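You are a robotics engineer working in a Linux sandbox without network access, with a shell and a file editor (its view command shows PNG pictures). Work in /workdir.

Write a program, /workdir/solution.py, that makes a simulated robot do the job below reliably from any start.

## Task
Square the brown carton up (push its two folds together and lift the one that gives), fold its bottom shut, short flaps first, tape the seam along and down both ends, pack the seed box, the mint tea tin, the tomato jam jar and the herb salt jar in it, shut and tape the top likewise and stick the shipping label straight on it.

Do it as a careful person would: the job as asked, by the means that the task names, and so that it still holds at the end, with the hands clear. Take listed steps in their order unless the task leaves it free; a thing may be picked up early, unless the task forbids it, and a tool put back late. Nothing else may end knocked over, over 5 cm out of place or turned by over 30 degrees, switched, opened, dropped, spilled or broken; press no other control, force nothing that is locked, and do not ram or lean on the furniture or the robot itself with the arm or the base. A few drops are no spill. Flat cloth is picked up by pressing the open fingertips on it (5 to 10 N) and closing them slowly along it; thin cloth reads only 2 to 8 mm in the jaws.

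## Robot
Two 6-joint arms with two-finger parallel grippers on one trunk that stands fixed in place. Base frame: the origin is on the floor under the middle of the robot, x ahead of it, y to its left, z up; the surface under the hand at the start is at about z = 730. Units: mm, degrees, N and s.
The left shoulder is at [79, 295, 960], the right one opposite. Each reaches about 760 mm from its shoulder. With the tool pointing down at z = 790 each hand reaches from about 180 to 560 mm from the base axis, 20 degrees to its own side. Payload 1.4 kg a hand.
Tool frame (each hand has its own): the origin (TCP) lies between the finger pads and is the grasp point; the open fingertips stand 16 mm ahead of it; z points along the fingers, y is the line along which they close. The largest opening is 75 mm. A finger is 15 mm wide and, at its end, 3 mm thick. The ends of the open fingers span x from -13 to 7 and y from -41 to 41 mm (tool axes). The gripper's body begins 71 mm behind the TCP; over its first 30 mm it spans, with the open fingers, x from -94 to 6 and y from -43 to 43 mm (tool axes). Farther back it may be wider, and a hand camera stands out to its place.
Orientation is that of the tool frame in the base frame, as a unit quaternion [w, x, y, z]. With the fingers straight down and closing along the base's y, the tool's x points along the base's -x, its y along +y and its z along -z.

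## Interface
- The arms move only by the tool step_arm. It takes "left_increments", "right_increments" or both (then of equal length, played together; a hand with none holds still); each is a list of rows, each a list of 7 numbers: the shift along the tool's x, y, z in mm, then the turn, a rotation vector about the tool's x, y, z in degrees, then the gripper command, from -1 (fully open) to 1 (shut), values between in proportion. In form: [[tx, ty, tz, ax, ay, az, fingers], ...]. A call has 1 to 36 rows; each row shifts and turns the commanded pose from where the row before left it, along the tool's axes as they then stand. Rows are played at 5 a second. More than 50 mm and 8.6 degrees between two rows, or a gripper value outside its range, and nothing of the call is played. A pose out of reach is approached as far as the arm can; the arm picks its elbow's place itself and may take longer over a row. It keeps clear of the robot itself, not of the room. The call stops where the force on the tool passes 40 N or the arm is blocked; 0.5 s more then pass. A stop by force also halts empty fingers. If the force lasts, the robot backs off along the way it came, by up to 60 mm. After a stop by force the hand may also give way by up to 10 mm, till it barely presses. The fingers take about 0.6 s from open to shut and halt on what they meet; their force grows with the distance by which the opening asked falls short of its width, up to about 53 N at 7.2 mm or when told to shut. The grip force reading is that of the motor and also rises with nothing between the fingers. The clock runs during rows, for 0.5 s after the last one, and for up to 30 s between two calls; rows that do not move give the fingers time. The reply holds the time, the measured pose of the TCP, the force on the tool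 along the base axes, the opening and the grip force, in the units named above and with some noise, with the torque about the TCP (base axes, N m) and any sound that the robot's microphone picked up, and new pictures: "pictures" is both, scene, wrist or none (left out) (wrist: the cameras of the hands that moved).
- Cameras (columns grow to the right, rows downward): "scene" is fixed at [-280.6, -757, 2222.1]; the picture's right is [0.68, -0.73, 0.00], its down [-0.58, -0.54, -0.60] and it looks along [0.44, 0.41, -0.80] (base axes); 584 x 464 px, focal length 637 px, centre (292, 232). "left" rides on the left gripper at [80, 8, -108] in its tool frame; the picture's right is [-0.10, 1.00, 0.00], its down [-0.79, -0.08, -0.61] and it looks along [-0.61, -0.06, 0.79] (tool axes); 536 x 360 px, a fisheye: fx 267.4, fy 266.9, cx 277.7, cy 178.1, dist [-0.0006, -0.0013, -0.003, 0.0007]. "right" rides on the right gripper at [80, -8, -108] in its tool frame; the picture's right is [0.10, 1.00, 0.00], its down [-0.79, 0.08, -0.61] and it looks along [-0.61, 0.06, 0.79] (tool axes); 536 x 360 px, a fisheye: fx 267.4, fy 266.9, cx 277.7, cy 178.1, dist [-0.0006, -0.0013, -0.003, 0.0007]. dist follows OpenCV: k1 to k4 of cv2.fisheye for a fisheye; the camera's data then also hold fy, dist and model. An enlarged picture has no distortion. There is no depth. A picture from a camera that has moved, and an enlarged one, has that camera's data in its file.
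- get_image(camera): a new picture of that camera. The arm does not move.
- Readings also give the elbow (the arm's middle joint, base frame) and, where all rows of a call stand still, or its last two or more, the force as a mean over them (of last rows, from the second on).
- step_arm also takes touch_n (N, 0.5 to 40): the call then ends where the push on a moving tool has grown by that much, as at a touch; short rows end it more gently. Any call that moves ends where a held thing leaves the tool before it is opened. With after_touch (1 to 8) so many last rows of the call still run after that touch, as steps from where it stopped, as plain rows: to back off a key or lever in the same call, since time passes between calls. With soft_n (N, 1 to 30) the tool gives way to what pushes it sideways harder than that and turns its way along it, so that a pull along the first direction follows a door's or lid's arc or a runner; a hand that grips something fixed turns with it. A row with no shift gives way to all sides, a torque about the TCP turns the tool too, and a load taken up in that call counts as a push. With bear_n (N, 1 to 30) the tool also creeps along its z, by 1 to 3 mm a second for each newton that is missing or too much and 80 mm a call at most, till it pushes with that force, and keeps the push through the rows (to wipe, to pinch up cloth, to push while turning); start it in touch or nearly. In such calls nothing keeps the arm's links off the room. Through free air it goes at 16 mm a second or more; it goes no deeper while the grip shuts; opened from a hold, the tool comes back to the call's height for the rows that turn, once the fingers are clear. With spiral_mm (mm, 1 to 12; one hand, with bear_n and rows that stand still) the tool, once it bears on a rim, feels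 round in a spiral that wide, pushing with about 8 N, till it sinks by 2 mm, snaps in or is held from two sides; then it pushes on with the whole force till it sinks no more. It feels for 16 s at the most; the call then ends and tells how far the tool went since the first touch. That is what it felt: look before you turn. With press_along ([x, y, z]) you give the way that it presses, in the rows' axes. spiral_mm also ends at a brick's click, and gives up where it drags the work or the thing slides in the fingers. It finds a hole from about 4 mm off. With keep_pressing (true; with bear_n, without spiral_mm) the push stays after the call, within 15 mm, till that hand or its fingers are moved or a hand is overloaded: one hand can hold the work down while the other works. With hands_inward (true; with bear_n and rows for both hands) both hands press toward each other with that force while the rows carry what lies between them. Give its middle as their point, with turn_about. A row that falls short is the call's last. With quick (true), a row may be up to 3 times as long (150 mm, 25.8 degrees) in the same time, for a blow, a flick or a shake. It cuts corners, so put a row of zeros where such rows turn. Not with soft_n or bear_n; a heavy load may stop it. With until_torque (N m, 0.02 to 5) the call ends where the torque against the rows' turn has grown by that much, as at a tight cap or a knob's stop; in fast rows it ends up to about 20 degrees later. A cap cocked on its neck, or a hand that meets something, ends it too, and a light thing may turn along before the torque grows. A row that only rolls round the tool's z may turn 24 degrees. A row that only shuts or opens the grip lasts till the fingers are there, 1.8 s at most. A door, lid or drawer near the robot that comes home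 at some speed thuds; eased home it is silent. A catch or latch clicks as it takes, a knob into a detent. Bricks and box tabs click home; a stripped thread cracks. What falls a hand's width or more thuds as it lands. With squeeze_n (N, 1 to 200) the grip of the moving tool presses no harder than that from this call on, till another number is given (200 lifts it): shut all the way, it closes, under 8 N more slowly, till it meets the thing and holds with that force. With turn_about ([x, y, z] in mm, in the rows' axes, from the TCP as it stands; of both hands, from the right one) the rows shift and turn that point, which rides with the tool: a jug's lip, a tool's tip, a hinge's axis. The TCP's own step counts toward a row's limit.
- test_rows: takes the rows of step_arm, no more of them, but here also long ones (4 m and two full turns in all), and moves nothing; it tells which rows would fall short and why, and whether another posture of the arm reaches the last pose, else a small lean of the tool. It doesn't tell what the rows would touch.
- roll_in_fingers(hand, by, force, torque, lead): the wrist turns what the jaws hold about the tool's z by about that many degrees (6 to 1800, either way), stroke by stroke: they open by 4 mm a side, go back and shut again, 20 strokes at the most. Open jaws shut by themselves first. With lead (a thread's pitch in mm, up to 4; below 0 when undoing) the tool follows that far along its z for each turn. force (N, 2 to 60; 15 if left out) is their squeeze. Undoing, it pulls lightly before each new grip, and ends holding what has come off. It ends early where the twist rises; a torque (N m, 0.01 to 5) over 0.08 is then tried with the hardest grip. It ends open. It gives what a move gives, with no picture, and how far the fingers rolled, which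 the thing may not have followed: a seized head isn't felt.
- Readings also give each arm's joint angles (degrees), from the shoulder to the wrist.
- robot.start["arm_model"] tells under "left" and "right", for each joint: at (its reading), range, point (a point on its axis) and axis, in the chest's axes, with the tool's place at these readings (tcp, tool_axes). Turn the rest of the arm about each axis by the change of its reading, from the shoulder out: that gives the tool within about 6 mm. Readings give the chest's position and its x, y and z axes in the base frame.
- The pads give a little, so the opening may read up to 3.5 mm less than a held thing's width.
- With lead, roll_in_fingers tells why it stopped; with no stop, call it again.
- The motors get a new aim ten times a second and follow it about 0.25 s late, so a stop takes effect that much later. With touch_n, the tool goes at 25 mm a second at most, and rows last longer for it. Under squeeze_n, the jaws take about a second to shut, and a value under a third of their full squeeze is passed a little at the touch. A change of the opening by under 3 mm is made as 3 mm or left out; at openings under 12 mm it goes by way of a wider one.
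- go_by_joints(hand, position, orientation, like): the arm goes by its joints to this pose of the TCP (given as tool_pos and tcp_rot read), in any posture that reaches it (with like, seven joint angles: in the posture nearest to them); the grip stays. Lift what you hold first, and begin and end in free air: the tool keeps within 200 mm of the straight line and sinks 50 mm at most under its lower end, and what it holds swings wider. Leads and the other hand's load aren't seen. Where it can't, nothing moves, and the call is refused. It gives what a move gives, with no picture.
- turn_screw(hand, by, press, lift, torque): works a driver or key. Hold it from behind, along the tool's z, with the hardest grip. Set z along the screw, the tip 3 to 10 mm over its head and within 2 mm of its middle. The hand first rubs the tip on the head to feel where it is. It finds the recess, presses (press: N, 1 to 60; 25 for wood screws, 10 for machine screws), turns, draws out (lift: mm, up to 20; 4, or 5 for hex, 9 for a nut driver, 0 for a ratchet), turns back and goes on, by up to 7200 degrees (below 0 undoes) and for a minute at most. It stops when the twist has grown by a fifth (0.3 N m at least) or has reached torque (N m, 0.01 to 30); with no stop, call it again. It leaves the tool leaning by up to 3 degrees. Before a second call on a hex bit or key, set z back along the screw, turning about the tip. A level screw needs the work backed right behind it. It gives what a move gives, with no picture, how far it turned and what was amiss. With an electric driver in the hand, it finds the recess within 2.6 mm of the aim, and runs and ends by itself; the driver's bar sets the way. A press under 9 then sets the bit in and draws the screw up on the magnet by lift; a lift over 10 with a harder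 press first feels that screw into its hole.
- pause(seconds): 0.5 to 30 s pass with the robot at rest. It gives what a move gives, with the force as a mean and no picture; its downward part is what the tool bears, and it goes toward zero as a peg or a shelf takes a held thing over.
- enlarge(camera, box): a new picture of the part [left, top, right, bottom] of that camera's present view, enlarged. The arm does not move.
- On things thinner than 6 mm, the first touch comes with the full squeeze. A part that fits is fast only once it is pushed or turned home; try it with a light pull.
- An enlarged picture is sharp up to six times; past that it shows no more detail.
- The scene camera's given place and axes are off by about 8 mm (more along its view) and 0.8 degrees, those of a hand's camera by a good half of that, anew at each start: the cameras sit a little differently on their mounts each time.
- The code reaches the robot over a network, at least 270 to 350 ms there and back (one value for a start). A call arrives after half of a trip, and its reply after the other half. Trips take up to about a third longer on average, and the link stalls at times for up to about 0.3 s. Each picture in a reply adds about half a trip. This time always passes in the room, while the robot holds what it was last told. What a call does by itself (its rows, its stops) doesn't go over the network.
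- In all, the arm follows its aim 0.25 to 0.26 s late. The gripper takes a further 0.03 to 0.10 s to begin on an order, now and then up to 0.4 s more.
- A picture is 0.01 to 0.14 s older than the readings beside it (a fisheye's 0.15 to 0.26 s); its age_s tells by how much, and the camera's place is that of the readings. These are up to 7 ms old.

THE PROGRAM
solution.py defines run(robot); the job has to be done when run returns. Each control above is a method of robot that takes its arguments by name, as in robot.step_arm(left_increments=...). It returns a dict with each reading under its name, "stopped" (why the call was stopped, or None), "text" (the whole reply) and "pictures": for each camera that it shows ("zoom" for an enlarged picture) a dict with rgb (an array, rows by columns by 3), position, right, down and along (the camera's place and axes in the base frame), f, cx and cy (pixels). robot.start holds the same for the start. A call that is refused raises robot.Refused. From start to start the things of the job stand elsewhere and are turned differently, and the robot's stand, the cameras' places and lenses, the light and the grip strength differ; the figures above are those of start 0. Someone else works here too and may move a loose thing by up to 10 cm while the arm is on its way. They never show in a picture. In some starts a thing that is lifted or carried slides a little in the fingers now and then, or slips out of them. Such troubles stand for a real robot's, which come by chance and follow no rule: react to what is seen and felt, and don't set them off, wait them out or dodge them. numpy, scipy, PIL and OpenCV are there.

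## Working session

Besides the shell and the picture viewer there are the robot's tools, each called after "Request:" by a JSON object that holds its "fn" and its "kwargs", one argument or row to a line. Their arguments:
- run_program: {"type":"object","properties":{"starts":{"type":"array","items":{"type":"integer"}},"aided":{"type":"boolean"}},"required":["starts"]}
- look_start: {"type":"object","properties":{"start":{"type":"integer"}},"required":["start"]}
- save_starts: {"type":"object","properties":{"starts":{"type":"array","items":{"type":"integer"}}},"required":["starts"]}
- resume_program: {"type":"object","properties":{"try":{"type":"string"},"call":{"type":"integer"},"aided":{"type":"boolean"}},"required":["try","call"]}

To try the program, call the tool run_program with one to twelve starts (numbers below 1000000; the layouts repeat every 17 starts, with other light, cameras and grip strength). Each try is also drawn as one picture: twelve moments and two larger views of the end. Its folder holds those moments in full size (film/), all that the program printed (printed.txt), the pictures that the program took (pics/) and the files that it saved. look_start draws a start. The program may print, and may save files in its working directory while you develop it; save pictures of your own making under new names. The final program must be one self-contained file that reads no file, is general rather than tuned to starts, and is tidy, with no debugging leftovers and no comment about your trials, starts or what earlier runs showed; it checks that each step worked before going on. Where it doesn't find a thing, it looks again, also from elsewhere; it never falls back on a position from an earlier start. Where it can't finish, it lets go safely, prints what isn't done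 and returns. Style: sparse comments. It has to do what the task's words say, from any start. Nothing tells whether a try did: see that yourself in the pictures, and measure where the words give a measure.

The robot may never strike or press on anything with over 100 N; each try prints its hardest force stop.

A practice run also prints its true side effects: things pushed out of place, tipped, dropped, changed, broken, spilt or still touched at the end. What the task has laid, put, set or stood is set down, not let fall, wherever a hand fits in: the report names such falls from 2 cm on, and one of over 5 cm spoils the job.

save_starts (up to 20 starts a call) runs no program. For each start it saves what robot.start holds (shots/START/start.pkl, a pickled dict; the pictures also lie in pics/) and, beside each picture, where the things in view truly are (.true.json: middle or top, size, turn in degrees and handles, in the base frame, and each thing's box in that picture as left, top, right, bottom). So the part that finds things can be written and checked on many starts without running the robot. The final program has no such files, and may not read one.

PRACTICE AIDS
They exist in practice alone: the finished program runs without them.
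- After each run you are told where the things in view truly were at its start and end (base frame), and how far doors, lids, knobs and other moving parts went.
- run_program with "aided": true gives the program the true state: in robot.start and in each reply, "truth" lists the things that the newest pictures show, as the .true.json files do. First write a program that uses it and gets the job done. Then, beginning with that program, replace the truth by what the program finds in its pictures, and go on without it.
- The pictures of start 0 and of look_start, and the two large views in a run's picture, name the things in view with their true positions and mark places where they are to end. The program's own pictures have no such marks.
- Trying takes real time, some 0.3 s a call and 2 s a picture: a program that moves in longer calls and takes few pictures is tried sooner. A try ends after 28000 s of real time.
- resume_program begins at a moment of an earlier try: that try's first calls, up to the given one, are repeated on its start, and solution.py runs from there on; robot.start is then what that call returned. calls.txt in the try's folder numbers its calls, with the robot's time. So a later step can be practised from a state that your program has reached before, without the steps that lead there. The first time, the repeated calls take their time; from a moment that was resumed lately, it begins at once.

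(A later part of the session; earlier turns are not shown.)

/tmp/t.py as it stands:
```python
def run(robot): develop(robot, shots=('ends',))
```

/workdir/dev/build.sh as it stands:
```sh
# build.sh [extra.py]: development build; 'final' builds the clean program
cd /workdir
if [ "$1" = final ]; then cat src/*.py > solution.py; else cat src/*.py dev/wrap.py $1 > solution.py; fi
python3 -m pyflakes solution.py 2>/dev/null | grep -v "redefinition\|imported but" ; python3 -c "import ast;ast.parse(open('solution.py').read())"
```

```bash
cd /workdir && cat dev/dr.sh && sh dev/dr.sh 7 14 2>&1 | tail -30; sh dev/build.sh /tmp/t.py; cat dev/wrap.py
```

```text
# dr.sh N..: dry runs, two at a time, without the expected item contacts
cd /workdir; echo $@ | tr ' ' '\n' | OMP_NUM_THREADS=1 xargs -P2 -I{} sh -c 'python3 dev/dryrun.py {} > /tmp/dr{}.txt 2>&1'
for s in $@; do cat /tmp/dr$s.txt; done | sed -E 's/(transfer|let_loose|set_down):[0-9]+\/[lr](toma|seed|mint|herb|table)-[0-9]+ ?//g; s/[a-z_]+:[0-9]+\/([lr]jump-[0-9]+|[lr]reach-0|rcart-[0-9]) ?//g; s/take_gun:[0-9]+\/rgun-1[0-9] ?//; s/take_label:[0-9]+\/llabe-[0-6] ?//g'
7 clock 1270 cpu 88 translse translto |0 slide |1 |2 true_ |3 settl(425,-165,36) shift |4 settl(425,-165,16) |5 translse transrse transrto translmi transrmi transrhe |6 settl(425,-210,-8) |7 settl(425,-150,31) |8 shift |9 settl(425,-225,10) |10
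    lay_tape:2005/arms-0 
14 clock 1304 cpu 104 translhe translse |0 slide |1 |2 true_ |3 settl(425,-165,36) shift |4 settl(425,-165,16) |5 translse transrse transrto translmi transrmi translhe transrhe |6 settl(425,-210,-8) |7 settl(425,-150,31) |8 shift |9 settl(455,-180,20) |10
    lay_tape:2005/arms-0 

# ---- development wrapper
import pickle, time, sys, copy, traceback, io, glob
np.set_printoptions(precision=1, suppress=True, linewidth=200)
DBG = None
def dbg(*a):
    global DBG
    DBG = DBG or open('dbg.txt', 'w')
    print(*a, file=DBG, flush=True)
def I(v): return '(' + ','.join('%.0f' % x for x in np.ravel(v)) + ')'
class Log:
    def __init__(s, robot):
        s.r, s.start, s.Refused, s.L, s.truth, s.clock = robot, robot.start, robot.Refused, [], {}, 0
        s.note(robot.start)
    def note(s, r):
        s.clock = r.get('clock', s.clock)
        for t in r.get('truth', []): s.truth[t['name']] = {**t, 'n': len(s.L)}
    def __getattr__(s, n):
        def f(**k):
            r = getattr(s.r, n)(**k)
            small = {c: {**p, 'rgb': cv2.imencode('.jpg', np.asarray(p['rgb'], np.uint8), [cv2.IMWRITE_JPEG_QUALITY, 97])[1].tobytes()} for c, p in (r.get('pictures') or {}).items()}
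            s.L.append((n, k, {**r, 'pictures': small})); s.note(r); return r
        return f
class Pk(pickle.Pickler):
    def persistent_id(s, o):
        if isinstance(o, Part): return ('Part', o.outline, o.z0, o.z1, o.colour, o.T)
        if isinstance(o, tuple) and hasattr(o, '_fields'): return (type(o).__name__, *o)
class Un(pickle.Unpickler):
    def persistent_load(s, p): return globals()[p[0]](*p[1:])
def state_of(j):
    d = {k: v for k, v in j.__dict__.items() if k not in ('robot', 'arms', 'left', 'right', 'blank', 'scene', 'reply', 'plan', 'measured', 'log') and not callable(v)}
    d['_arms'] = {h: dict(a.__dict__) for h, a in j.arms.items()}; d['_clock'] = j.reply['clock']; d['_scene'] = j.scene.T
    b = io.BytesIO()
    try: Pk(b).dump(d)
    except Exception as e: dbg('no snapshot', e)
    return b.getvalue()
def restore(j, b):
    d = Un(io.BytesIO(b)).load()
    for h, a in d.pop('_arms').items(): j.arms[h].__dict__.update(a)
    j.scene.T = d.pop('_scene'); j.__dict__.update(d)
    for n, s in j.known.items():
        ref = {'gun': GUN, **ITEMS}.get(n)
        if ref and np.allclose(s.parts[0].T, ref[0].T): j.known[n] = s._replace(parts=ref)
    if hasattr(j, 'grip') and np.allclose(j.grip, GUN_GRIP): j.grip = GUN_GRIP
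def carton_truth(T):
    try:
        f, b, l = (T['brown carton' + n] for n in ('', ' back wall', ' left wall'))
        return I((vec(*f['centre']) + b['centre']) / 2) + ' front' + I(f['centre']) + ' yaw%.0f sq%.0f ' % (f['yaw'] + 90, l['now']) + I([t['now'] for n, t in sorted(T.items()) if 'flap' in n])
    except Exception as e: return ''
def instrument(j, g, shots=()):
    def where():
        return '<'.join(f'{f.name}:{f.lineno}' for f in traceback.extract_stack()[::-1] if f.filename.endswith('solution.py') and f.name not in ('play', 'move', 'both', 'where', 'wrapped', 'jaws', 'run', 'develop', '<lambda>', 'after_play', 'steps'))[:60]
    def hook(name, after):
        f = getattr(j, name)
        def wrapped(*a, **k):
            try: r = f(*a, **k)
            except Trouble as t:
                if name == 'play': dbg('!!', t); after_play(None, a, k)
                raise
            after(r, a, k); return r
        setattr(j, name, wrapped)
    def after_play(r, a, k):
        w = where(); t = j.reply['text']; extra = ' '.join(l[:90] for l in t.splitlines() if 'heard' in l or 'short by' in l)
        dbg(f'  {len(g.L)} t{g.clock:.0f} {w}', *[f'{h[0].upper()}{I(j.tip(h))} f{I(j.force(h))} w{j.width(h):.0f}' for h in a[0]], extra)
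        if w.startswith('lay_tape') and 'right' in a[0]:
            dbg('        roller', I(apply(inv(j.crease_frame()), j.tip('right', apply(inv(j.grip), ROLLER))) - CARD * Z))
        if any(w.startswith(s + ':') for s in shots) and 'carton' in j.things:
            j.overview(corners_of(j.things['carton'])); dbg('      pic', len(g.L), carton_truth(g.truth))
    def after_note(r, a, k):
        t = g.truth.get({'gun': 'red tape gun', 'label': 'shipping label', 'carton': 'brown carton'}.get(a[0], a[0]))
        dbg('NOTE', a[0], I(a[1].place), '%.2f' % a[1].score, t and f"true {I(t['centre'])} {t['yaw'] + 90:.0f}")
    hook('play', after_play); hook('note', after_note); hook('anchor', lambda r, a, k: dbg('ANCHOR', a[0], r)); hook('lay_tape', lambda r, a, k: dbg('TAPE', r))
    hook('locate', lambda r, a, k: dbg('BOX', I(r), 'true', carton_truth(g.truth)))
    hook('place_for', lambda r, a, k: dbg('place_for', I(r)) if 'work_room' not in where() else 0)
    hook('option', lambda r, a, k: dbg('option', a[0].hand, r))
    hook('take_stock', lambda r, a, k: dbg('STOCK edge', j.edge, r))
    hook('transfer', lambda r, a, k: dbg('TRANSFER', r, a[0], a[1].hand, 'ease%.1f' % a[1].ease, a[1].tilt, I(a[1].pick), I(a[1].put)))
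    def after_tape(r, a, k):
        if 'ends' in shots:
            for h in SIDE:
                end(h, (-70, 0))
    def end(h, zs):
        j.park(OTHER[h]); j.look(h, apply(j.crease_frame(), grid((-30, 30), [126 * SIDE[h]], zs)), 1, (230, 380)); dbg('      pic', len(g.L), 'end', h)
    hook('stick_label', after_tape)
    global fit, calibrate
    fit0, cal0 = fit, calibrate
    def fit(*a, **k):
        r = fit0(*a, **k)
        if 'locate' in where()[:24]: dbg('    fit', I(r.values), 'q%.2f n%d' % (r.quality, r.points), r.doubt, len(a[2]))
        return r
    def calibrate(*a):
        r = cal0(*a); dbg('CAL', r[:3], *[x.errors for x in a[0]]); return r
def develop(robot, FROM=None, stop=None, shots=(), steps=None, patch=None):
    g = Log(robot); snaps, first, t0 = [], 0, time.time()
    if FROM:
        start0 = pickle.load(open(f'/workdir/runs/{FROM}/start.pkl', 'rb')); real = g.start; g.start = start0; j = Job(g)
        old = pickle.load(open(f'/workdir/runs/{FROM}/snaps.pkl', 'rb'))
        first, _, _, b = min(old, key=lambda s: abs(s[2] - real['clock'])); restore(j, b); j.take(real)
        if patch: first = patch(j, first)
        for h, a in j.arms.items():
            a.opening = 75 if j.width(h) > 70 else j.width(h); a.cmd = a.read; j.anchor(h)
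    else:
        j = Job(g); start0 = robot.start
    pickle.dump(start0, open('start.pkl', 'wb'))
    instrument(j, g, shots)
    try:
        for k, (what, step) in list(enumerate(steps(j) if steps else j.steps()))[first:stop]:
            call = max([i + 1 for i, c in enumerate(g.L) if c[0] == 'step_arm'], default=0)
            snaps.append((k, call, j.reply['clock'], state_of(j))); dbg('=====', k, what, 'call', call)
            print(f'{k}:{g.clock:.0f}', end=' '); pickle.dump(snaps, open('snaps.pkl', 'wb')); pickle.dump((g.start, g.L), open('log.pkl', 'wb'))
            step()
        snaps.append((k + 1, len(g.L), j.reply['clock'], state_of(j))); print('END')
    except Exception:
        dbg(traceback.format_exc()); print(traceback.format_exc()[-420:])
    try:
        j.let_go()
    finally:
        pickle.dump(snaps, open('snaps.pkl', 'wb')); pickle.dump((g.start, g.L), open('log.pkl', 'wb')); print(f't{g.clock:.0f} real {time.time() - t0:.0f} cpu {time.process_time():.0f}')
def load_log(run):
    start, L = pickle.load(open(f'/workdir/runs/{run}/log.pkl', 'rb'))
    for _, _, r in L:
        for p in (r.get('pictures') or {}).values():
            if isinstance(p['rgb'], bytes): p['rgb'] = cv2.imdecode(np.frombuffer(p['rgb'], np.uint8), 1)
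    return L
```

Request:
{"fn": "run_program", "kwargs": {
  "starts": [17,18,19,20,21,22,24,26,27,30,31,33],
  "aided": false
}}

```text
start 17: the program ran to its end; ended at 1596 s after 515 calls; force stops 0; side effects: none; picture: runs/067_start17/film.png
truly, at the start (base frame, mm): brown carton middle [470.0, -60.0, 732.0], turned -80.0 degrees; seed box middle [288.0, 249.0, 745.0], turned -76.0 degrees; brown carton inside top [426.0, -67.0, 813.0], turned -80.0 degrees; mint tea tin middle [390.0, 373.0, 762.0], turned -130.0 degrees; tomato jam jar middle [469.0, 135.0, 761.0], turned -78.0 degrees; herb salt jar middle [366.0, 252.0, 759.0], turned -85.0 degrees; shipping label middle [591.0, 244.0, 805.0], turned -64.0 degrees; brown carton left bottom flap middle [378.0, -39.0, 738.0], turned to 0.0 degrees (shut 90.0, open 0.0); brown carton front bottom flap middle [380.0, -75.0, 732.0], turned to 0.0 degrees (shut 90.0, open 0.0); brown carton left wall middle [465.0, -25.0, 738.0], turned to 2.0 degrees (shut 90.0, open 0.0); brown carton back bottom flap middle [407.0, -232.0, 741.0], turned to 0.0 degrees (shut 90.0, open 0.0); brown carton right bottom flap middle [416.0, -266.0, 735.0], turned to -0.0 degrees (shut 90.0, open 0.0); brown carton left top flap middle [551.0, -10.0, 738.0], turned to 0.0 degrees (shut 90.0, open 0.0); brown carton back wall middle [497.0, -217.0, 741.0], turned to 178.0 degrees (shut 90.0, open 0.0); brown carton front top flap middle [560.0, -44.0, 732.0], turned to 0.0 degrees (shut 90.0, open 0.0); brown carton right wall middle [503.0, -252.0, 735.0], turned to 2.0 degrees (shut 90.0, open 0.0)
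truly, at the end (base frame, mm): brown carton middle [535.0, -99.0, 782.0], turned -52.0 degrees; shipping label middle [446.0, -179.0, 836.0], turned -143.0 degrees; brown carton back top flap middle [439.0, -175.0, 833.0], turned to 90.1 degrees (shut 90.0, open 0.0); brown carton back wall middle [407.0, -200.0, 782.0], turned to 90.0 degrees (shut 90.0, open 0.0); brown carton right top flap middle [518.0, -209.0, 829.0], turned to 89.8 degrees (shut 90.0, open 0.0); brown carton left top flap middle [424.0, -90.0, 829.0], turned to 89.8 degrees (shut 90.0, open 0.0); red tape gun middle [483.0, -471.0, 759.0], turned 27.0 degrees; brown carton front top flap middle [503.0, -124.0, 833.0], turned to 90.1 degrees (shut 90.0, open 0.0); brown carton right wall middle [543.0, -242.0, 782.0], turned to 90.0 degrees (shut 90.0, open 0.0); brown carton back bottom flap middle [439.0, -175.0, 732.0], turned to 90.0 degrees (shut 90.0, open 0.0); brown carton left wall middle [399.0, -58.0, 782.0], turned to 90.0 degrees (shut 90.0, open 0.0); label feeder middle [615.0, 255.0, 767.0], turned -64.0 degrees; wooden tray middle [430.0, 646.0, 747.0], turned -90.0 degrees
truly, parts that move: brown carton left bottom flap turns from 90 (shut) to 0 (open) degrees: 0 at the start, 0 to 108.7 on the way, 89.7 at the end; brown carton front bottom flap turns from 90 (shut) to 0 (open) degrees: 0 at the start, -21.8 to 90.3 on the way, 90 at the end; brown carton left wall turns from 90 (shut) to 0 (open) degrees: 2 at the start, 2 to 135 on the way, 90 at the end; brown carton back bottom flap turns from 90 (shut) to 0 (open) degrees: 0 at the start, -17.9 to 90.3 on the way, 90 at the end; brown carton right bottom flap turns from 90 (shut) to 0 (open) degrees: -0 at the start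, -0 to 110.8 on the way, 89.7 at the end; brown carton left top flap turns from 90 (shut) to 0 (open) degrees: 0 at the start, 0 to 95.6 on the way, 89.8 at the end; brown carton back wall turns from 90 (shut) to 0 (open) degrees: 178 at the start, 45 to 178 on the way, 90 at the end; brown carton front top flap turns from 90 (shut) to 0 (open) degrees: 0 at the start, -8.9 to 90.3 on the way, 90.1 at the end
0:0 1:142 2:222 3:293 4:417 5:602 6:732 seed box: the jaws read 0.0 mm
7:1160 8:1306 9:1467 10:1488 END
t1595 real 3994 cpu 219

start 18: the program ran to its end; ended at 1641 s after 492 calls; force stops 0; side effects: none; picture: runs/067_start18/film.png
truly, at the start (base frame, mm): brown carton middle [439.0, -191.0, 732.0], turned -70.0 degrees; seed box middle [426.0, 6.0, 745.0], turned 131.0 degrees; brown carton inside top [397.0, -206.0, 813.0], turned -70.0 degrees; mint tea tin middle [296.0, 235.0, 762.0], turned -89.0 degrees; tomato jam jar middle [303.0, 24.0, 761.0], turned -46.0 degrees; herb salt jar middle [394.0, 164.0, 759.0], turned -74.0 degrees; shipping label middle [597.0, 36.0, 805.0], turned -114.0 degrees; brown carton left bottom flap middle [345.0, -188.0, 738.0], turned to 0.0 degrees (shut 90.0, open 0.0); brown carton front bottom flap middle [354.0, -223.0, 732.0], turned to 0.0 degrees (shut 90.0, open 0.0); brown carton left wall middle [427.0, -158.0, 738.0], turned to 2.0 degrees (shut 90.0, open 0.0); brown carton left top flap middle [509.0, -128.0, 738.0], turned to 0.0 degrees (shut 90.0, open 0.0); brown carton front top flap middle [525.0, -159.0, 732.0], turned to 0.0 degrees (shut 90.0, open 0.0); wooden tray middle [430.0, 496.0, 747.0], turned -90.0 degrees; brown carton back bottom flap middle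 [409.0, -373.0, 741.0], turned to 0.0 degrees (shut 90.0, open 0.0); brown carton back wall middle [495.0, -341.0, 741.0], turned to 178.0 degrees (shut 90.0, open 0.0); brown carton right bottom flap middle [425.0, -404.0, 735.0], turned to -0.0 degrees (shut 90.0, open 0.0)
truly, at the end (base frame, mm): brown carton middle [521.0, -135.0, 782.0], turned -60.0 degrees; shipping label middle [417.0, -198.0, 835.0], turned -152.0 degrees; brown carton back top flap middle [413.0, -194.0, 833.0], turned to 89.9 degrees (shut 90.0, open 0.0); brown carton back wall middle [378.0, -214.0, 782.0], turned to 89.0 degrees (shut 90.0, open 0.0); brown carton right top flap middle [488.0, -240.0, 829.0], turned to 89.7 degrees (shut 90.0, open 0.0); brown carton left top flap middle [411.0, -109.0, 829.0], turned to 89.7 degrees (shut 90.0, open 0.0); brown carton front top flap middle [486.0, -155.0, 833.0], turned to 89.9 degrees (shut 90.0, open 0.0); brown carton right wall middle [508.0, -276.0, 782.0], turned to 91.0 degrees (shut 90.0, open 0.0); wooden tray middle [430.0, 496.0, 747.0], turned -90.0 degrees; brown carton back bottom flap middle [413.0, -194.0, 732.0], turned to 90.0 degrees (shut 90.0, open 0.0); brown carton left wall middle [391.0, -73.0, 782.0], turned to 91.0 degrees (shut 90.0, open 0.0); red tape gun middle [432.0, -629.0, 759.0], turned 20.0 degrees
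truly, parts that move: brown carton left bottom flap turns from 90 (shut) to 0 (open) degrees: 0 at the start, 0 to 108.6 on the way, 89.7 at the end; brown carton front bottom flap turns from 90 (shut) to 0 (open) degrees: 0 at the start, -1.5 to 90.3 on the way, 90 at the end; brown carton left wall turns from 90 (shut) to 0 (open) degrees: 2 at the start, 2 to 135 on the way, 91 at the end; brown carton left top flap turns from 90 (shut) to 0 (open) degrees: 0 at the start, 0 to 95.9 on the way, 89.7 at the end; brown carton front top flap turns from 90 (shut) to 0 (open) degrees: 0 at the start, -9.3 to 90.1 on the way, 89.9 at the end; brown carton back bottom flap turns from 90 (shut) to 0 (open) degrees: 0 at the start, -19.6 to 90.3 on the way, 90 at the end; brown carton back wall turns from 90 (shut) to 0 (open) degrees: 178 at the start, 45 to 178 on the way, 89 at the end; brown carton right bottom flap turns from 90 (shut) to 0 (open) degrees: -0 at the start, -0 to 112.9 on the way, 89.7 at the end
0:0 1:275 2:387 3:454 4:589 5:755 6:840 7:1185 8:1342 9:1510 10:1510 END
t1641 real 3942 cpu 219

start 19: the program ran to its end; ended at 1671 s after 554 calls; force stops 4, the hardest at 58 N; side effects: none; picture: runs/067_start19/film.png
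truly, at the start (base frame, mm): brown carton middle [514.0, -158.0, 732.0], turned -96.0 degrees; seed box middle [716.0, -10.0, 745.0], turned 98.0 degrees; brown carton inside top [470.0, -154.0, 813.0], turned -96.0 degrees; mint tea tin middle [402.0, 155.0, 762.0], turned 0.0 degrees; tomato jam jar middle [510.0, 41.0, 761.0], turned 177.0 degrees; herb salt jar middle [521.0, 170.0, 759.0], turned 111.0 degrees; shipping label middle [698.0, 141.0, 805.0], turned -116.0 degrees; brown carton left bottom flap middle [431.0, -114.0, 738.0], turned to 0.0 degrees (shut 90.0, open 0.0); brown carton front bottom flap middle [424.0, -149.0, 732.0], turned to 0.0 degrees (shut 90.0, open 0.0); brown carton back bottom flap middle [407.0, -308.0, 741.0], turned to 0.0 degrees (shut 90.0, open 0.0); brown carton left wall middle [518.0, -123.0, 738.0], turned to 2.0 degrees (shut 90.0, open 0.0); brown carton right bottom flap middle [408.0, -343.0, 735.0], turned to -0.0 degrees (shut 90.0, open 0.0); brown carton back wall middle [498.0, -317.0, 741.0], turned to 178.0 degrees (shut 90.0, open 0.0); wooden tray middle [530.0, 546.0, 747.0], turned -90.0 degrees; brown carton left top flap middle [605.0, -132.0, 738.0], turned to 0.0 degrees (shut 90.0, open 0.0); brown carton front top flap middle [605.0, -167.0, 732.0], turned to 0.0 degrees (shut 90.0, open 0.0)
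truly, at the end (base frame, mm): brown carton middle [587.0, -80.0, 782.0], turned -52.0 degrees; shipping label middle [710.0, 138.0, 805.0], turned -117.0 degrees; brown carton back top flap middle [488.0, -154.0, 833.0], turned to 90.2 degrees (shut 90.0, open 0.0); brown carton back wall middle [457.0, -179.0, 782.0], turned to 88.8 degrees (shut 90.0, open 0.0); brown carton right top flap middle [570.0, -189.0, 829.0], turned to 90.0 degrees (shut 90.0, open 0.0); brown carton left top flap middle [474.0, -71.0, 829.0], turned to 89.9 degrees (shut 90.0, open 0.0); brown carton front top flap middle [555.0, -106.0, 833.0], turned to 90.2 degrees (shut 90.0, open 0.0); wooden tray middle [530.0, 546.0, 747.0], turned -90.0 degrees; brown carton left wall middle [449.0, -39.0, 782.0], turned to 91.2 degrees (shut 90.0, open 0.0)
truly, parts that move: brown carton left bottom flap turns from 90 (shut) to 0 (open) degrees: 0 at the start, 0 to 109.4 on the way, 89.7 at the end; brown carton front bottom flap turns from 90 (shut) to 0 (open) degrees: 0 at the start, -0.3 to 90.3 on the way, 90 at the end; brown carton back bottom flap turns from 90 (shut) to 0 (open) degrees: 0 at the start, -17.6 to 90.3 on the way, 90 at the end; brown carton left wall turns from 90 (shut) to 0 (open) degrees: 2 at the start, 2 to 135 on the way, 91.2 at the end; brown carton right bottom flap turns from 90 (shut) to 0 (open) degrees: -0 at the start, -0 to 109.9 on the way, 89.7 at the end; brown carton back wall turns from 90 (shut) to 0 (open) degrees: 178 at the start, 45 to 178 on the way, 88.8 at the end; brown carton left top flap turns from 90 (shut) to 0 (open) degrees: 0 at the start, -1.5 to 97.2 on the way, 89.9 at the end; brown carton front top flap turns from 90 (shut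) to 0 (open) degrees: 0 at the start, -9.9 to 90.3 on the way, 90.2 at the end
0:0 1:146 2:258 3:316 4:440 5:638 6:717 tomato jam jar: the jaws read 0.0 mm
mint tea tin: stopped in row 13 (right hand): the force on the tool passed its limit at 58 N (the readings are from after the stop); the commanded pose is now the measured one
7:1286 8:1435 9:1592 10:1618 Mishap: stopped in row 1 (left hand): the force on the tool passed its limit at 41 N (the readings are from after the stop); the commanded pose is now the measured one
Mishap: stopped in row 1 (left hand): the force on the tool passed its limit at 40 N (the readings are from after the stop); the commanded pose is now the measured one
Mishap: stopped in row 1 (left hand): the force on the tool passed its limit at 40 N (the readings are from after the stop); the commanded pose is now the measured one
Traceback (most recent call last):
  File "solution.py", line 2252, in develop
    step()
    ~~~~^^
  File "solution.py", line 2197, in wrapped
    try: r = f(*a, **k)
             ~^^^^^^^^^
  File "solution.py", line 2101, in stick_label
    raise Trouble('the label does not come off its feeder')
<run_path>.Trouble: the label does not come off its feeder

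t1671 real 4029 cpu 228

start 20: the program ran to its end; ended at 1699 s after 527 calls; force stops 0; side effects: none; picture: runs/067_start20/film.png
truly, at the start (base frame, mm): brown carton middle [360.0, -37.0, 732.0], turned -90.0 degrees; seed box middle [362.0, 190.0, 745.0], turned 49.0 degrees; brown carton inside top [315.0, -37.0, 813.0], turned -90.0 degrees; mint tea tin middle [224.0, 257.0, 762.0], turned -140.0 degrees; tomato jam jar middle [217.0, 124.0, 761.0], turned 69.0 degrees; herb salt jar middle [380.0, 317.0, 759.0], turned 9.0 degrees; shipping label middle [495.0, 228.0, 805.0], turned -90.0 degrees; brown carton left bottom flap middle [273.0, -2.0, 738.0], turned to 0.0 degrees (shut 90.0, open 0.0); brown carton front bottom flap middle [269.0, -37.0, 732.0], turned to 0.0 degrees (shut 90.0, open 0.0); brown carton left wall middle [360.0, -2.0, 738.0], turned to 2.0 degrees (shut 90.0, open 0.0); brown carton back bottom flap middle [269.0, -197.0, 741.0], turned to 0.0 degrees (shut 90.0, open 0.0); brown carton back wall middle [360.0, -197.0, 741.0], turned to 178.0 degrees (shut 90.0, open 0.0); brown carton left top flap middle [447.0, -2.0, 738.0], turned to 0.0 degrees (shut 90.0, open 0.0); brown carton front top flap middle [451.0, -37.0, 732.0], turned to 0.0 degrees (shut 90.0, open 0.0); brown carton right bottom flap middle [273.0, -232.0, 735.0], turned to -0.0 degrees (shut 90.0, open 0.0); label feeder middle [521.0, 228.0, 767.0], turned -90.0 degrees
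truly, at the end (base frame, mm): brown carton middle [506.0, -43.0, 782.0], turned -50.0 degrees; shipping label middle [417.0, -121.0, 835.0], turned -141.0 degrees; red tape gun middle [395.0, -447.0, 759.0], turned 4.0 degrees; brown carton back top flap middle [411.0, -121.0, 833.0], turned to 90.0 degrees (shut 90.0, open 0.0); brown carton back wall middle [380.0, -147.0, 782.0], turned to 89.5 degrees (shut 90.0, open 0.0); brown carton right top flap middle [492.0, -153.0, 829.0], turned to 89.8 degrees (shut 90.0, open 0.0); brown carton right wall middle [518.0, -185.0, 782.0], turned to 90.5 degrees (shut 90.0, open 0.0); label feeder middle [521.0, 228.0, 767.0], turned -90.0 degrees; brown carton left top flap middle [394.0, -37.0, 829.0], turned to 89.8 degrees (shut 90.0, open 0.0); brown carton front top flap middle [475.0, -69.0, 833.0], turned to 90.1 degrees (shut 90.0, open 0.0); brown carton back bottom flap middle [411.0, -121.0, 732.0], turned to 90.0 degrees (shut 90.0, open 0.0); brown carton left wall middle [368.0, -5.0, 782.0], turned to 90.5 degrees (shut 90.0, open 0.0); wooden tray middle [380.0, 646.0, 747.0], turned -90.0 degrees
truly, parts that move: brown carton left bottom flap turns from 90 (shut) to 0 (open) degrees: 0 at the start, 0 to 111.2 on the way, 89.7 at the end; brown carton front bottom flap turns from 90 (shut) to 0 (open) degrees: 0 at the start, 0 to 90.3 on the way, 90 at the end; brown carton left wall turns from 90 (shut) to 0 (open) degrees: 2 at the start, 2 to 135 on the way, 90.5 at the end; brown carton back bottom flap turns from 90 (shut) to 0 (open) degrees: 0 at the start, -14.9 to 90.3 on the way, 90 at the end; brown carton back wall turns from 90 (shut) to 0 (open) degrees: 178 at the start, 45 to 178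 on the way, 89.5 at the end; brown carton left top flap turns from 90 (shut) to 0 (open) degrees: 0 at the start, 0 to 99.9 on the way, 89.8 at the end; brown carton front top flap turns from 90 (shut) to 0 (open) degrees: 0 at the start, -9.8 to 90.3 on the way, 90.1 at the end; brown carton right bottom flap turns from 90 (shut) to 0 (open) degrees: -0 at the start, -0 to 106.5 on the way, 89.7 at the end
0:0 1:87 2:234 3:292 4:427 5:619 6:763 mint tea tin: stopped in row 1 (right hand): the held thing left the tool; the commanded pose is now the measured one
7:1246 8:1405 9:1569 10:1591 END
t1699 real 4037 cpu 204

start 21: the program ran to its end; ended at 1610 s after 514 calls; force stops 0; side effects: none; picture: runs/067_start21/film.png
truly, at the start (base frame, mm): brown carton middle [410.0, -137.0, 732.0], turned -90.0 degrees; seed box middle [415.0, 60.0, 745.0], turned -82.0 degrees; brown carton inside top [365.0, -137.0, 813.0], turned -90.0 degrees; mint tea tin middle [280.0, 249.0, 762.0], turned 134.0 degrees; tomato jam jar middle [281.0, 71.0, 761.0], turned -89.0 degrees; herb salt jar middle [371.0, 170.0, 759.0], turned 123.0 degrees; shipping label middle [545.0, 128.0, 805.0], turned -90.0 degrees; brown carton left bottom flap middle [323.0, -102.0, 738.0], turned to 0.0 degrees (shut 90.0, open 0.0); brown carton front bottom flap middle [319.0, -137.0, 732.0], turned to 0.0 degrees (shut 90.0, open 0.0); brown carton left wall middle [410.0, -102.0, 738.0], turned to 2.0 degrees (shut 90.0, open 0.0); brown carton back bottom flap middle [319.0, -297.0, 741.0], turned to 0.0 degrees (shut 90.0, open 0.0); brown carton left top flap middle [497.0, -102.0, 738.0], turned to 0.0 degrees (shut 90.0, open 0.0); brown carton front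 top flap middle [501.0, -137.0, 732.0], turned to 0.0 degrees (shut 90.0, open 0.0); brown carton back wall middle [410.0, -297.0, 741.0], turned to 178.0 degrees (shut 90.0, open 0.0); brown carton right bottom flap middle [323.0, -332.0, 735.0], turned to -0.0 degrees (shut 90.0, open 0.0); wooden tray middle [430.0, 546.0, 747.0], turned -90.0 degrees
truly, at the end (base frame, mm): brown carton middle [513.0, -83.0, 782.0], turned -58.0 degrees; shipping label middle [411.0, -158.0, 835.0], turned -149.0 degrees; brown carton back top flap middle [408.0, -148.0, 833.0], turned to 89.8 degrees (shut 90.0, open 0.0); brown carton back wall middle [374.0, -169.0, 782.0], turned to 90.1 degrees (shut 90.0, open 0.0); brown carton right top flap middle [483.0, -191.0, 829.0], turned to 89.7 degrees (shut 90.0, open 0.0); brown carton right wall middle [505.0, -226.0, 782.0], turned to 89.9 degrees (shut 90.0, open 0.0); brown carton front top flap middle [478.0, -104.0, 833.0], turned to 89.9 degrees (shut 90.0, open 0.0); brown carton left top flap middle [403.0, -61.0, 829.0], turned to 89.7 degrees (shut 90.0, open 0.0); red tape gun middle [440.0, -546.0, 759.0], turned 6.0 degrees; brown carton back bottom flap middle [408.0, -148.0, 732.0], turned to 90.0 degrees (shut 90.0, open 0.0); wooden tray middle [430.0, 546.0, 747.0], turned -90.0 degrees; brown carton left wall middle [382.0, -27.0, 782.0], turned to 89.9 degrees (shut 90.0, open 0.0)
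truly, parts that move: brown carton left bottom flap turns from 90 (shut) to 0 (open) degrees: 0 at the start, 0 to 109.3 on the way, 89.7 at the end; brown carton front bottom flap turns from 90 (shut) to 0 (open) degrees: 0 at the start, -1.4 to 90.3 on the way, 90 at the end; brown carton left wall turns from 90 (shut) to 0 (open) degrees: 2 at the start, 2 to 135 on the way, 89.9 at the end; brown carton back bottom flap turns from 90 (shut) to 0 (open) degrees: 0 at the start, -17.6 to 90.3 on the way, 90 at the end; brown carton left top flap turns from 90 (shut) to 0 (open) degrees: 0 at the start, 0 to 98.1 on the way, 89.7 at the end; brown carton front top flap turns from 90 (shut) to 0 (open) degrees: 0 at the start, -9.3 to 90.1 on the way, 89.9 at the end; brown carton back wall turns from 90 (shut) to 0 (open) degrees: 178 at the start, 45 to 178 on the way, 90.1 at the end; brown carton right bottom flap turns from 90 (shut) to 0 (open) degrees: -0 at the start, -0 to 107.9 on the way, 89.7 at the end
0:0 1:223 2:333 3:390 4:558 5:738 6:817 7:1136 8:1291 9:1456 10:1478 END
t1610 real 3880 cpu 199

start 22: the program ran to its end; ended at 1529 s after 477 calls; force stops 0; side effects: none; picture: runs/067_start22/film.png
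truly, at the start (base frame, mm): seed box middle [560.0, 273.0, 745.0], turned 175.0 degrees; brown carton inside top [465.0, -87.0, 813.0], turned -90.0 degrees; mint tea tin middle [405.0, 245.0, 762.0], turned 32.0 degrees; tomato jam jar middle [416.0, 142.0, 761.0], turned -158.0 degrees; herb salt jar middle [670.0, 65.0, 759.0], turned -66.0 degrees; shipping label middle [645.0, 178.0, 805.0], turned -90.0 degrees; brown carton left bottom flap middle [423.0, -52.0, 738.0], turned to 0.0 degrees (shut 90.0, open 0.0); brown carton front bottom flap middle [419.0, -87.0, 732.0], turned to 0.0 degrees (shut 90.0, open 0.0); brown carton back bottom flap middle [419.0, -247.0, 741.0], turned to 0.0 degrees (shut 90.0, open 0.0); brown carton left wall middle [510.0, -52.0, 738.0], turned to 2.0 degrees (shut 90.0, open 0.0); label feeder middle [671.0, 178.0, 767.0], turned -90.0 degrees; brown carton right bottom flap middle [423.0, -282.0, 735.0], turned to -0.0 degrees (shut 90.0, open 0.0); brown carton back wall middle [510.0, -247.0, 741.0], turned to 178.0 degrees (shut 90.0, open 0.0); brown carton left top flap middle [597.0, -52.0, 738.0], turned to 0.0 degrees (shut 90.0, open 0.0); brown carton right wall middle [510.0, -282.0, 735.0], turned to 2.0 degrees (shut 90.0, open 0.0); brown carton front top flap middle [601.0, -87.0, 732.0], turned to 0.0 degrees (shut 90.0, open 0.0)
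truly, at the end (base frame, mm): brown carton middle [572.0, -40.0, 782.0], turned -47.0 degrees; shipping label middle [484.0, -123.0, 835.0], turned -137.0 degrees; brown carton back top flap middle [479.0, -120.0, 833.0], turned to 90.1 degrees (shut 90.0, open 0.0); brown carton back wall middle [449.0, -148.0, 782.0], turned to 87.8 degrees (shut 90.0, open 0.0); brown carton right top flap middle [564.0, -148.0, 829.0], turned to 89.8 degrees (shut 90.0, open 0.0); brown carton left top flap middle [457.0, -39.0, 829.0], turned to 89.8 degrees (shut 90.0, open 0.0); red tape gun middle [542.0, -500.0, 759.0], turned 6.0 degrees; brown carton back bottom flap middle [479.0, -120.0, 732.0], turned to 90.0 degrees (shut 90.0, open 0.0); brown carton front top flap middle [543.0, -68.0, 833.0], turned to 90.1 degrees (shut 90.0, open 0.0); brown carton right wall middle [591.0, -179.0, 782.0], turned to 92.2 degrees (shut 90.0, open 0.0)
truly, parts that move: brown carton left bottom flap turns from 90 (shut) to 0 (open) degrees: 0 at the start, 0 to 110.6 on the way, 89.7 at the end; brown carton front bottom flap turns from 90 (shut) to 0 (open) degrees: 0 at the start, -0.9 to 90.3 on the way, 90 at the end; brown carton back bottom flap turns from 90 (shut) to 0 (open) degrees: 0 at the start, -17.1 to 90.3 on the way, 90 at the end; brown carton left wall turns from 90 (shut) to 0 (open) degrees: 2 at the start, 2 to 135 on the way, 92.2 at the end; brown carton right bottom flap turns from 90 (shut) to 0 (open) degrees: -0 at the start, -0 to 109.9 on the way, 89.7 at the end; brown carton back wall turns from 90 (shut) to 0 (open) degrees: 178 at the start, 45 to 178 on the way, 87.8 at the end; brown carton left top flap turns from 90 (shut) to 0 (open) degrees: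 0 at the start, 0 to 96.7 on the way, 89.8 at the end; brown carton right wall turns from 90 (shut) to 0 (open) degrees: 2 at the start, 2 to 135 on the way, 92.2 at the end
0:0 1:90 2:203 3:262 4:399 5:616 6:699 7:1073 8:1224 9:1392 10:1417 END
t1529 real 3693 cpu 181

start 24: the program ran to its end; ended at 1619 s after 552 calls; force stops 0; side effects: none; picture: runs/067_start24/film.png
truly, at the start (base frame, mm): brown carton middle [407.0, -204.0, 732.0], turned -77.0 degrees; seed box middle [447.0, 42.0, 745.0], turned 57.0 degrees; brown carton inside top [364.0, -214.0, 813.0], turned -77.0 degrees; mint tea tin middle [447.0, 166.0, 762.0], turned -138.0 degrees; tomato jam jar middle [321.0, 18.0, 761.0], turned 130.0 degrees; herb salt jar middle [357.0, 138.0, 759.0], turned -34.0 degrees; shipping label middle [596.0, 52.0, 805.0], turned -82.0 degrees; brown carton left bottom flap middle [314.0, -190.0, 738.0], turned to 0.0 degrees (shut 90.0, open 0.0); brown carton front bottom flap middle [318.0, -225.0, 732.0], turned to 0.0 degrees (shut 90.0, open 0.0); brown carton left wall middle [400.0, -170.0, 738.0], turned to 2.0 degrees (shut 90.0, open 0.0); brown carton left top flap middle [485.0, -150.0, 738.0], turned to 0.0 degrees (shut 90.0, open 0.0); brown carton back bottom flap middle [354.0, -381.0, 741.0], turned to 0.0 degrees (shut 90.0, open 0.0); brown carton front top flap middle [496.0, -184.0, 732.0], turned to 0.0 degrees (shut 90.0, open 0.0); brown carton back wall middle [443.0, -360.0, 741.0], turned to 178.0 degrees (shut 90.0, open 0.0); wooden tray middle [430.0, 496.0, 747.0], turned -90.0 degrees; brown carton back top flap middle [532.0, -339.0, 741.0], turned to 0.0 degrees (shut 90.0, open 0.0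)
truly, at the end (base frame, mm): brown carton middle [510.0, -210.0, 782.0], turned -81.0 degrees; shipping label middle [392.0, -239.0, 836.0], turned -172.0 degrees; brown carton back top flap middle [388.0, -224.0, 833.0], turned to 89.9 degrees (shut 90.0, open 0.0); brown carton right top flap middle [442.0, -295.0, 829.0], turned to 89.7 degrees (shut 90.0, open 0.0); brown carton back wall middle [348.0, -230.0, 782.0], turned to 88.2 degrees (shut 90.0, open 0.0); brown carton right wall middle [447.0, -335.0, 782.0], turned to 91.8 degrees (shut 90.0, open 0.0); brown carton front top flap middle [470.0, -216.0, 833.0], turned to 89.9 degrees (shut 90.0, open 0.0); brown carton left top flap middle [416.0, -145.0, 829.0], turned to 89.7 degrees (shut 90.0, open 0.0); wooden tray middle [430.0, 496.0, 747.0], turned -90.0 degrees; brown carton left wall middle [411.0, -104.0, 782.0], turned to 91.8 degrees (shut 90.0, open 0.0)
truly, parts that move: brown carton left bottom flap turns from 90 (shut) to 0 (open) degrees: 0 at the start, 0 to 106.7 on the way, 89.7 at the end; brown carton front bottom flap turns from 90 (shut) to 0 (open) degrees: 0 at the start, -0.8 to 90.3 on the way, 90 at the end; brown carton left wall turns from 90 (shut) to 0 (open) degrees: 2 at the start, 2 to 135 on the way, 91.8 at the end; brown carton left top flap turns from 90 (shut) to 0 (open) degrees: 0 at the start, 0 to 96.9 on the way, 89.7 at the end; brown carton back bottom flap turns from 90 (shut) to 0 (open) degrees: 0 at the start, -18.7 to 90.3 on the way, 90 at the end; brown carton front top flap turns from 90 (shut) to 0 (open) degrees: 0 at the start, -9 to 90.1 on the way, 89.9 at the end; brown carton back wall turns from 90 (shut) to 0 (open) degrees: 178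 at the start, 45 to 178 on the way, 88.2 at the end; brown carton back top flap turns from 90 (shut) to 0 (open) degrees: 0 at the start, -26.8 to 90.1 on the way, 89.9 at the end
0:0 seed box: the jaws read 0.0 mm
1:250 2:361 3:411 4:529 Mishap: stopped in row 6 (right hand): the held thing left the tool; the commanded pose is now the measured one
5:783 6:834 7:1156 8:1303 9:1460 10:1485 END
t1619 real 3976 cpu 218

start 26: the program ran to its end; ended at 1791 s after 603 calls; force stops 0; side effects: none; picture: runs/067_start26/film.png
truly, at the start (base frame, mm): brown carton middle [453.0, -174.0, 732.0], turned -88.0 degrees; seed box middle [477.0, 38.0, 745.0], turned 156.0 degrees; brown carton inside top [409.0, -175.0, 813.0], turned -88.0 degrees; mint tea tin middle [445.0, 260.0, 762.0], turned 140.0 degrees; tomato jam jar middle [415.0, 132.0, 761.0], turned 26.0 degrees; herb salt jar middle [563.0, 115.0, 759.0], turned 98.0 degrees; shipping label middle [659.0, 65.0, 805.0], turned -98.0 degrees; brown carton front bottom flap middle [362.0, -177.0, 732.0], turned to 0.0 degrees (shut 90.0, open 0.0); brown carton left bottom flap middle [365.0, -142.0, 738.0], turned to 0.0 degrees (shut 90.0, open 0.0); brown carton back bottom flap middle [367.0, -337.0, 741.0], turned to 0.0 degrees (shut 90.0, open 0.0); brown carton left wall middle [452.0, -138.0, 738.0], turned to 2.0 degrees (shut 90.0, open 0.0); brown carton back wall middle [459.0, -333.0, 741.0], turned to 178.0 degrees (shut 90.0, open 0.0); brown carton left top flap middle [539.0, -135.0, 738.0], turned to 0.0 degrees (shut 90.0, open 0.0); brown carton front top flap middle [544.0, -170.0, 732.0], turned to 0.0 degrees (shut 90.0, open 0.0); brown carton back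 top flap middle [550.0, -330.0, 741.0], turned to 0.0 degrees (shut 90.0, open 0.0); wooden tray middle [530.0, 546.0, 747.0], turned -90.0 degrees
truly, at the end (base frame, mm): brown carton middle [555.0, -50.0, 782.0], turned -48.0 degrees; tomato jam jar middle [538.0, -138.0, 768.0], turned -134.0 degrees; herb salt jar middle [477.0, -105.0, 763.0], turned -95.0 degrees; shipping label middle [659.0, 65.0, 805.0], turned -98.0 degrees; brown carton back top flap middle [449.0, -139.0, 866.0], turned to 37.5 degrees (shut 90.0, open 0.0); brown carton back wall middle [430.0, -156.0, 783.0], turned to 88.3 degrees (shut 90.0, open 0.0); brown carton right top flap middle [544.0, -158.0, 830.0], turned to 88.6 degrees (shut 90.0, open 0.0); brown carton left top flap middle [441.0, -47.0, 831.0], turned to 88.1 degrees (shut 90.0, open 0.0); brown carton front top flap middle [532.0, -71.0, 859.0], turned to 50.8 degrees (shut 90.0, open 0.0); brown carton right wall middle [571.0, -190.0, 782.0], turned to 91.7 degrees (shut 90.0, open 0.0); wooden tray middle [530.0, 546.0, 747.0], turned -90.0 degrees; brown carton left wall middle [414.0, -16.0, 782.0], turned to 91.7 degrees (shut 90.0, open 0.0); brown carton right bottom flap middle [544.0, -158.0, 736.0], turned to 89.7 degrees (shut 90.0, open 0.0)
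truly, parts that move: brown carton front bottom flap turns from 90 (shut) to 0 (open) degrees: 0 at the start, -0.1 to 90.3 on the way, 89.9 at the end; brown carton left bottom flap turns from 90 (shut) to 0 (open) degrees: 0 at the start, 0 to 112.2 on the way, 89.7 at the end; brown carton back bottom flap turns from 90 (shut) to 0 (open) degrees: 0 at the start, -18.7 to 90.3 on the way, 89.9 at the end; brown carton left wall turns from 90 (shut) to 0 (open) degrees: 2 at the start, 2 to 135 on the way, 91.7 at the end; brown carton back wall turns from 90 (shut) to 0 (open) degrees: 178 at the start, 45 to 178 on the way, 88.3 at the end; brown carton left top flap turns from 90 (shut) to 0 (open) degrees: 0 at the start, 0 to 97.9 on the way, 88.1 at the end; brown carton front top flap turns from 90 (shut) to 0 (open) degrees: 0 at the start, -9.5 to 88.3 on the way, 50.8 at the end; brown carton back top flap turns from 90 (shut) to 0 (open) degrees: 0 at the start, -8.6 to 75 on the way, 37.5 at the end
0:0 1:179 2:257 3:310 4:427 5:616 6:693 7:1051 8:1194 Mishap: stopped in row 15 (right hand): the held thing left the tool; the commanded pose is now the measured one
Mishap: the jaws read 0.0 mm
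Mishap: the jaws read 0.0 mm
Mishap: the jaws read 0.0 mm
Mishap: the jaws read 0.0 mm
Mishap: the jaws read 0.0 mm
Mishap: the jaws read 0.0 mm
Mishap: the jaws read 0.0 mm
Mishap: the jaws read 0.0 mm
Mishap: the jaws read 0.0 mm
Mishap: the jaws read 0.0 mm
Mishap: the jaws read 0.0 mm
Traceback (most recent call last):
  File "solution.py", line 2252, in develop
    step()
    ~~~~^^
  File "solution.py", line 2028, in tape
    self.with_gun(self.fetch_gun)
    ~~~~~~~~~~~~~^^^^^^^^^^^^^^^^
  File "solution.py", line 1940, in with_gun
    raise Trouble('the tape gun could not be handled')
<run_path>.Trouble: the tape gun could not be handled

t1791 real 4182 cpu 319

start 27: the program ran to its end; ended at 1553 s after 459 calls; force stops 0; side effects: none; picture: runs/067_start27/film.png
truly, at the start (base frame, mm): brown carton middle [360.0, -237.0, 732.0], turned -90.0 degrees; seed box middle [383.0, -24.0, 745.0], turned -135.0 degrees; brown carton inside top [315.0, -237.0, 813.0], turned -90.0 degrees; mint tea tin middle [226.0, 143.0, 762.0], turned 56.0 degrees; tomato jam jar middle [228.0, -81.0, 761.0], turned 12.0 degrees; herb salt jar middle [342.0, 90.0, 759.0], turned 73.0 degrees; shipping label middle [495.0, 28.0, 805.0], turned -90.0 degrees; brown carton left bottom flap middle [273.0, -202.0, 738.0], turned to 0.0 degrees (shut 90.0, open 0.0); brown carton left wall middle [360.0, -202.0, 738.0], turned to 2.0 degrees (shut 90.0, open 0.0); brown carton front bottom flap middle [269.0, -237.0, 732.0], turned to 0.0 degrees (shut 90.0, open 0.0); brown carton left top flap middle [447.0, -202.0, 738.0], turned to 0.0 degrees (shut 90.0, open 0.0); brown carton front top flap middle [451.0, -237.0, 732.0], turned to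 0.0 degrees (shut 90.0, open 0.0); brown carton back bottom flap middle [269.0, -397.0, 741.0], turned to 0.0 degrees (shut 90.0, open 0.0); brown carton back wall middle [360.0, -397.0, 741.0], turned to 178.0 degrees (shut 90.0, open 0.0); brown carton right bottom flap middle [273.0, -432.0, 735.0], turned to -0.0 degrees (shut 90.0, open 0.0); brown carton right wall middle [360.0, -432.0, 735.0], turned to 2.0 degrees (shut 90.0, open 0.0)
truly, at the end (base frame, mm): brown carton middle [515.0, -166.0, 782.0], turned -60.0 degrees; shipping label middle [414.0, -231.0, 835.0], turned -152.0 degrees; brown carton back top flap middle [406.0, -222.0, 833.0], turned to 90.1 degrees (shut 90.0, open 0.0); brown carton back wall middle [370.0, -242.0, 782.0], turned to 87.8 degrees (shut 90.0, open 0.0); brown carton right top flap middle [482.0, -269.0, 829.0], turned to 89.8 degrees (shut 90.0, open 0.0); brown carton left top flap middle [404.0, -139.0, 829.0], turned to 89.8 degrees (shut 90.0, open 0.0); brown carton front top flap middle [480.0, -186.0, 833.0], turned to 90.1 degrees (shut 90.0, open 0.0); wooden tray middle [380.0, 446.0, 747.0], turned -90.0 degrees; brown carton right wall middle [501.0, -306.0, 782.0], turned to 92.2 degrees (shut 90.0, open 0.0); brown carton back bottom flap middle [405.0, -222.0, 732.0], turned to 90.0 degrees (shut 90.0, open 0.0); brown carton left wall middle [385.0, -103.0, 782.0], turned to 92.2 degrees (shut 90.0, open 0.0); red tape gun middle [391.0, -641.0, 759.0], turned 15.0 degrees
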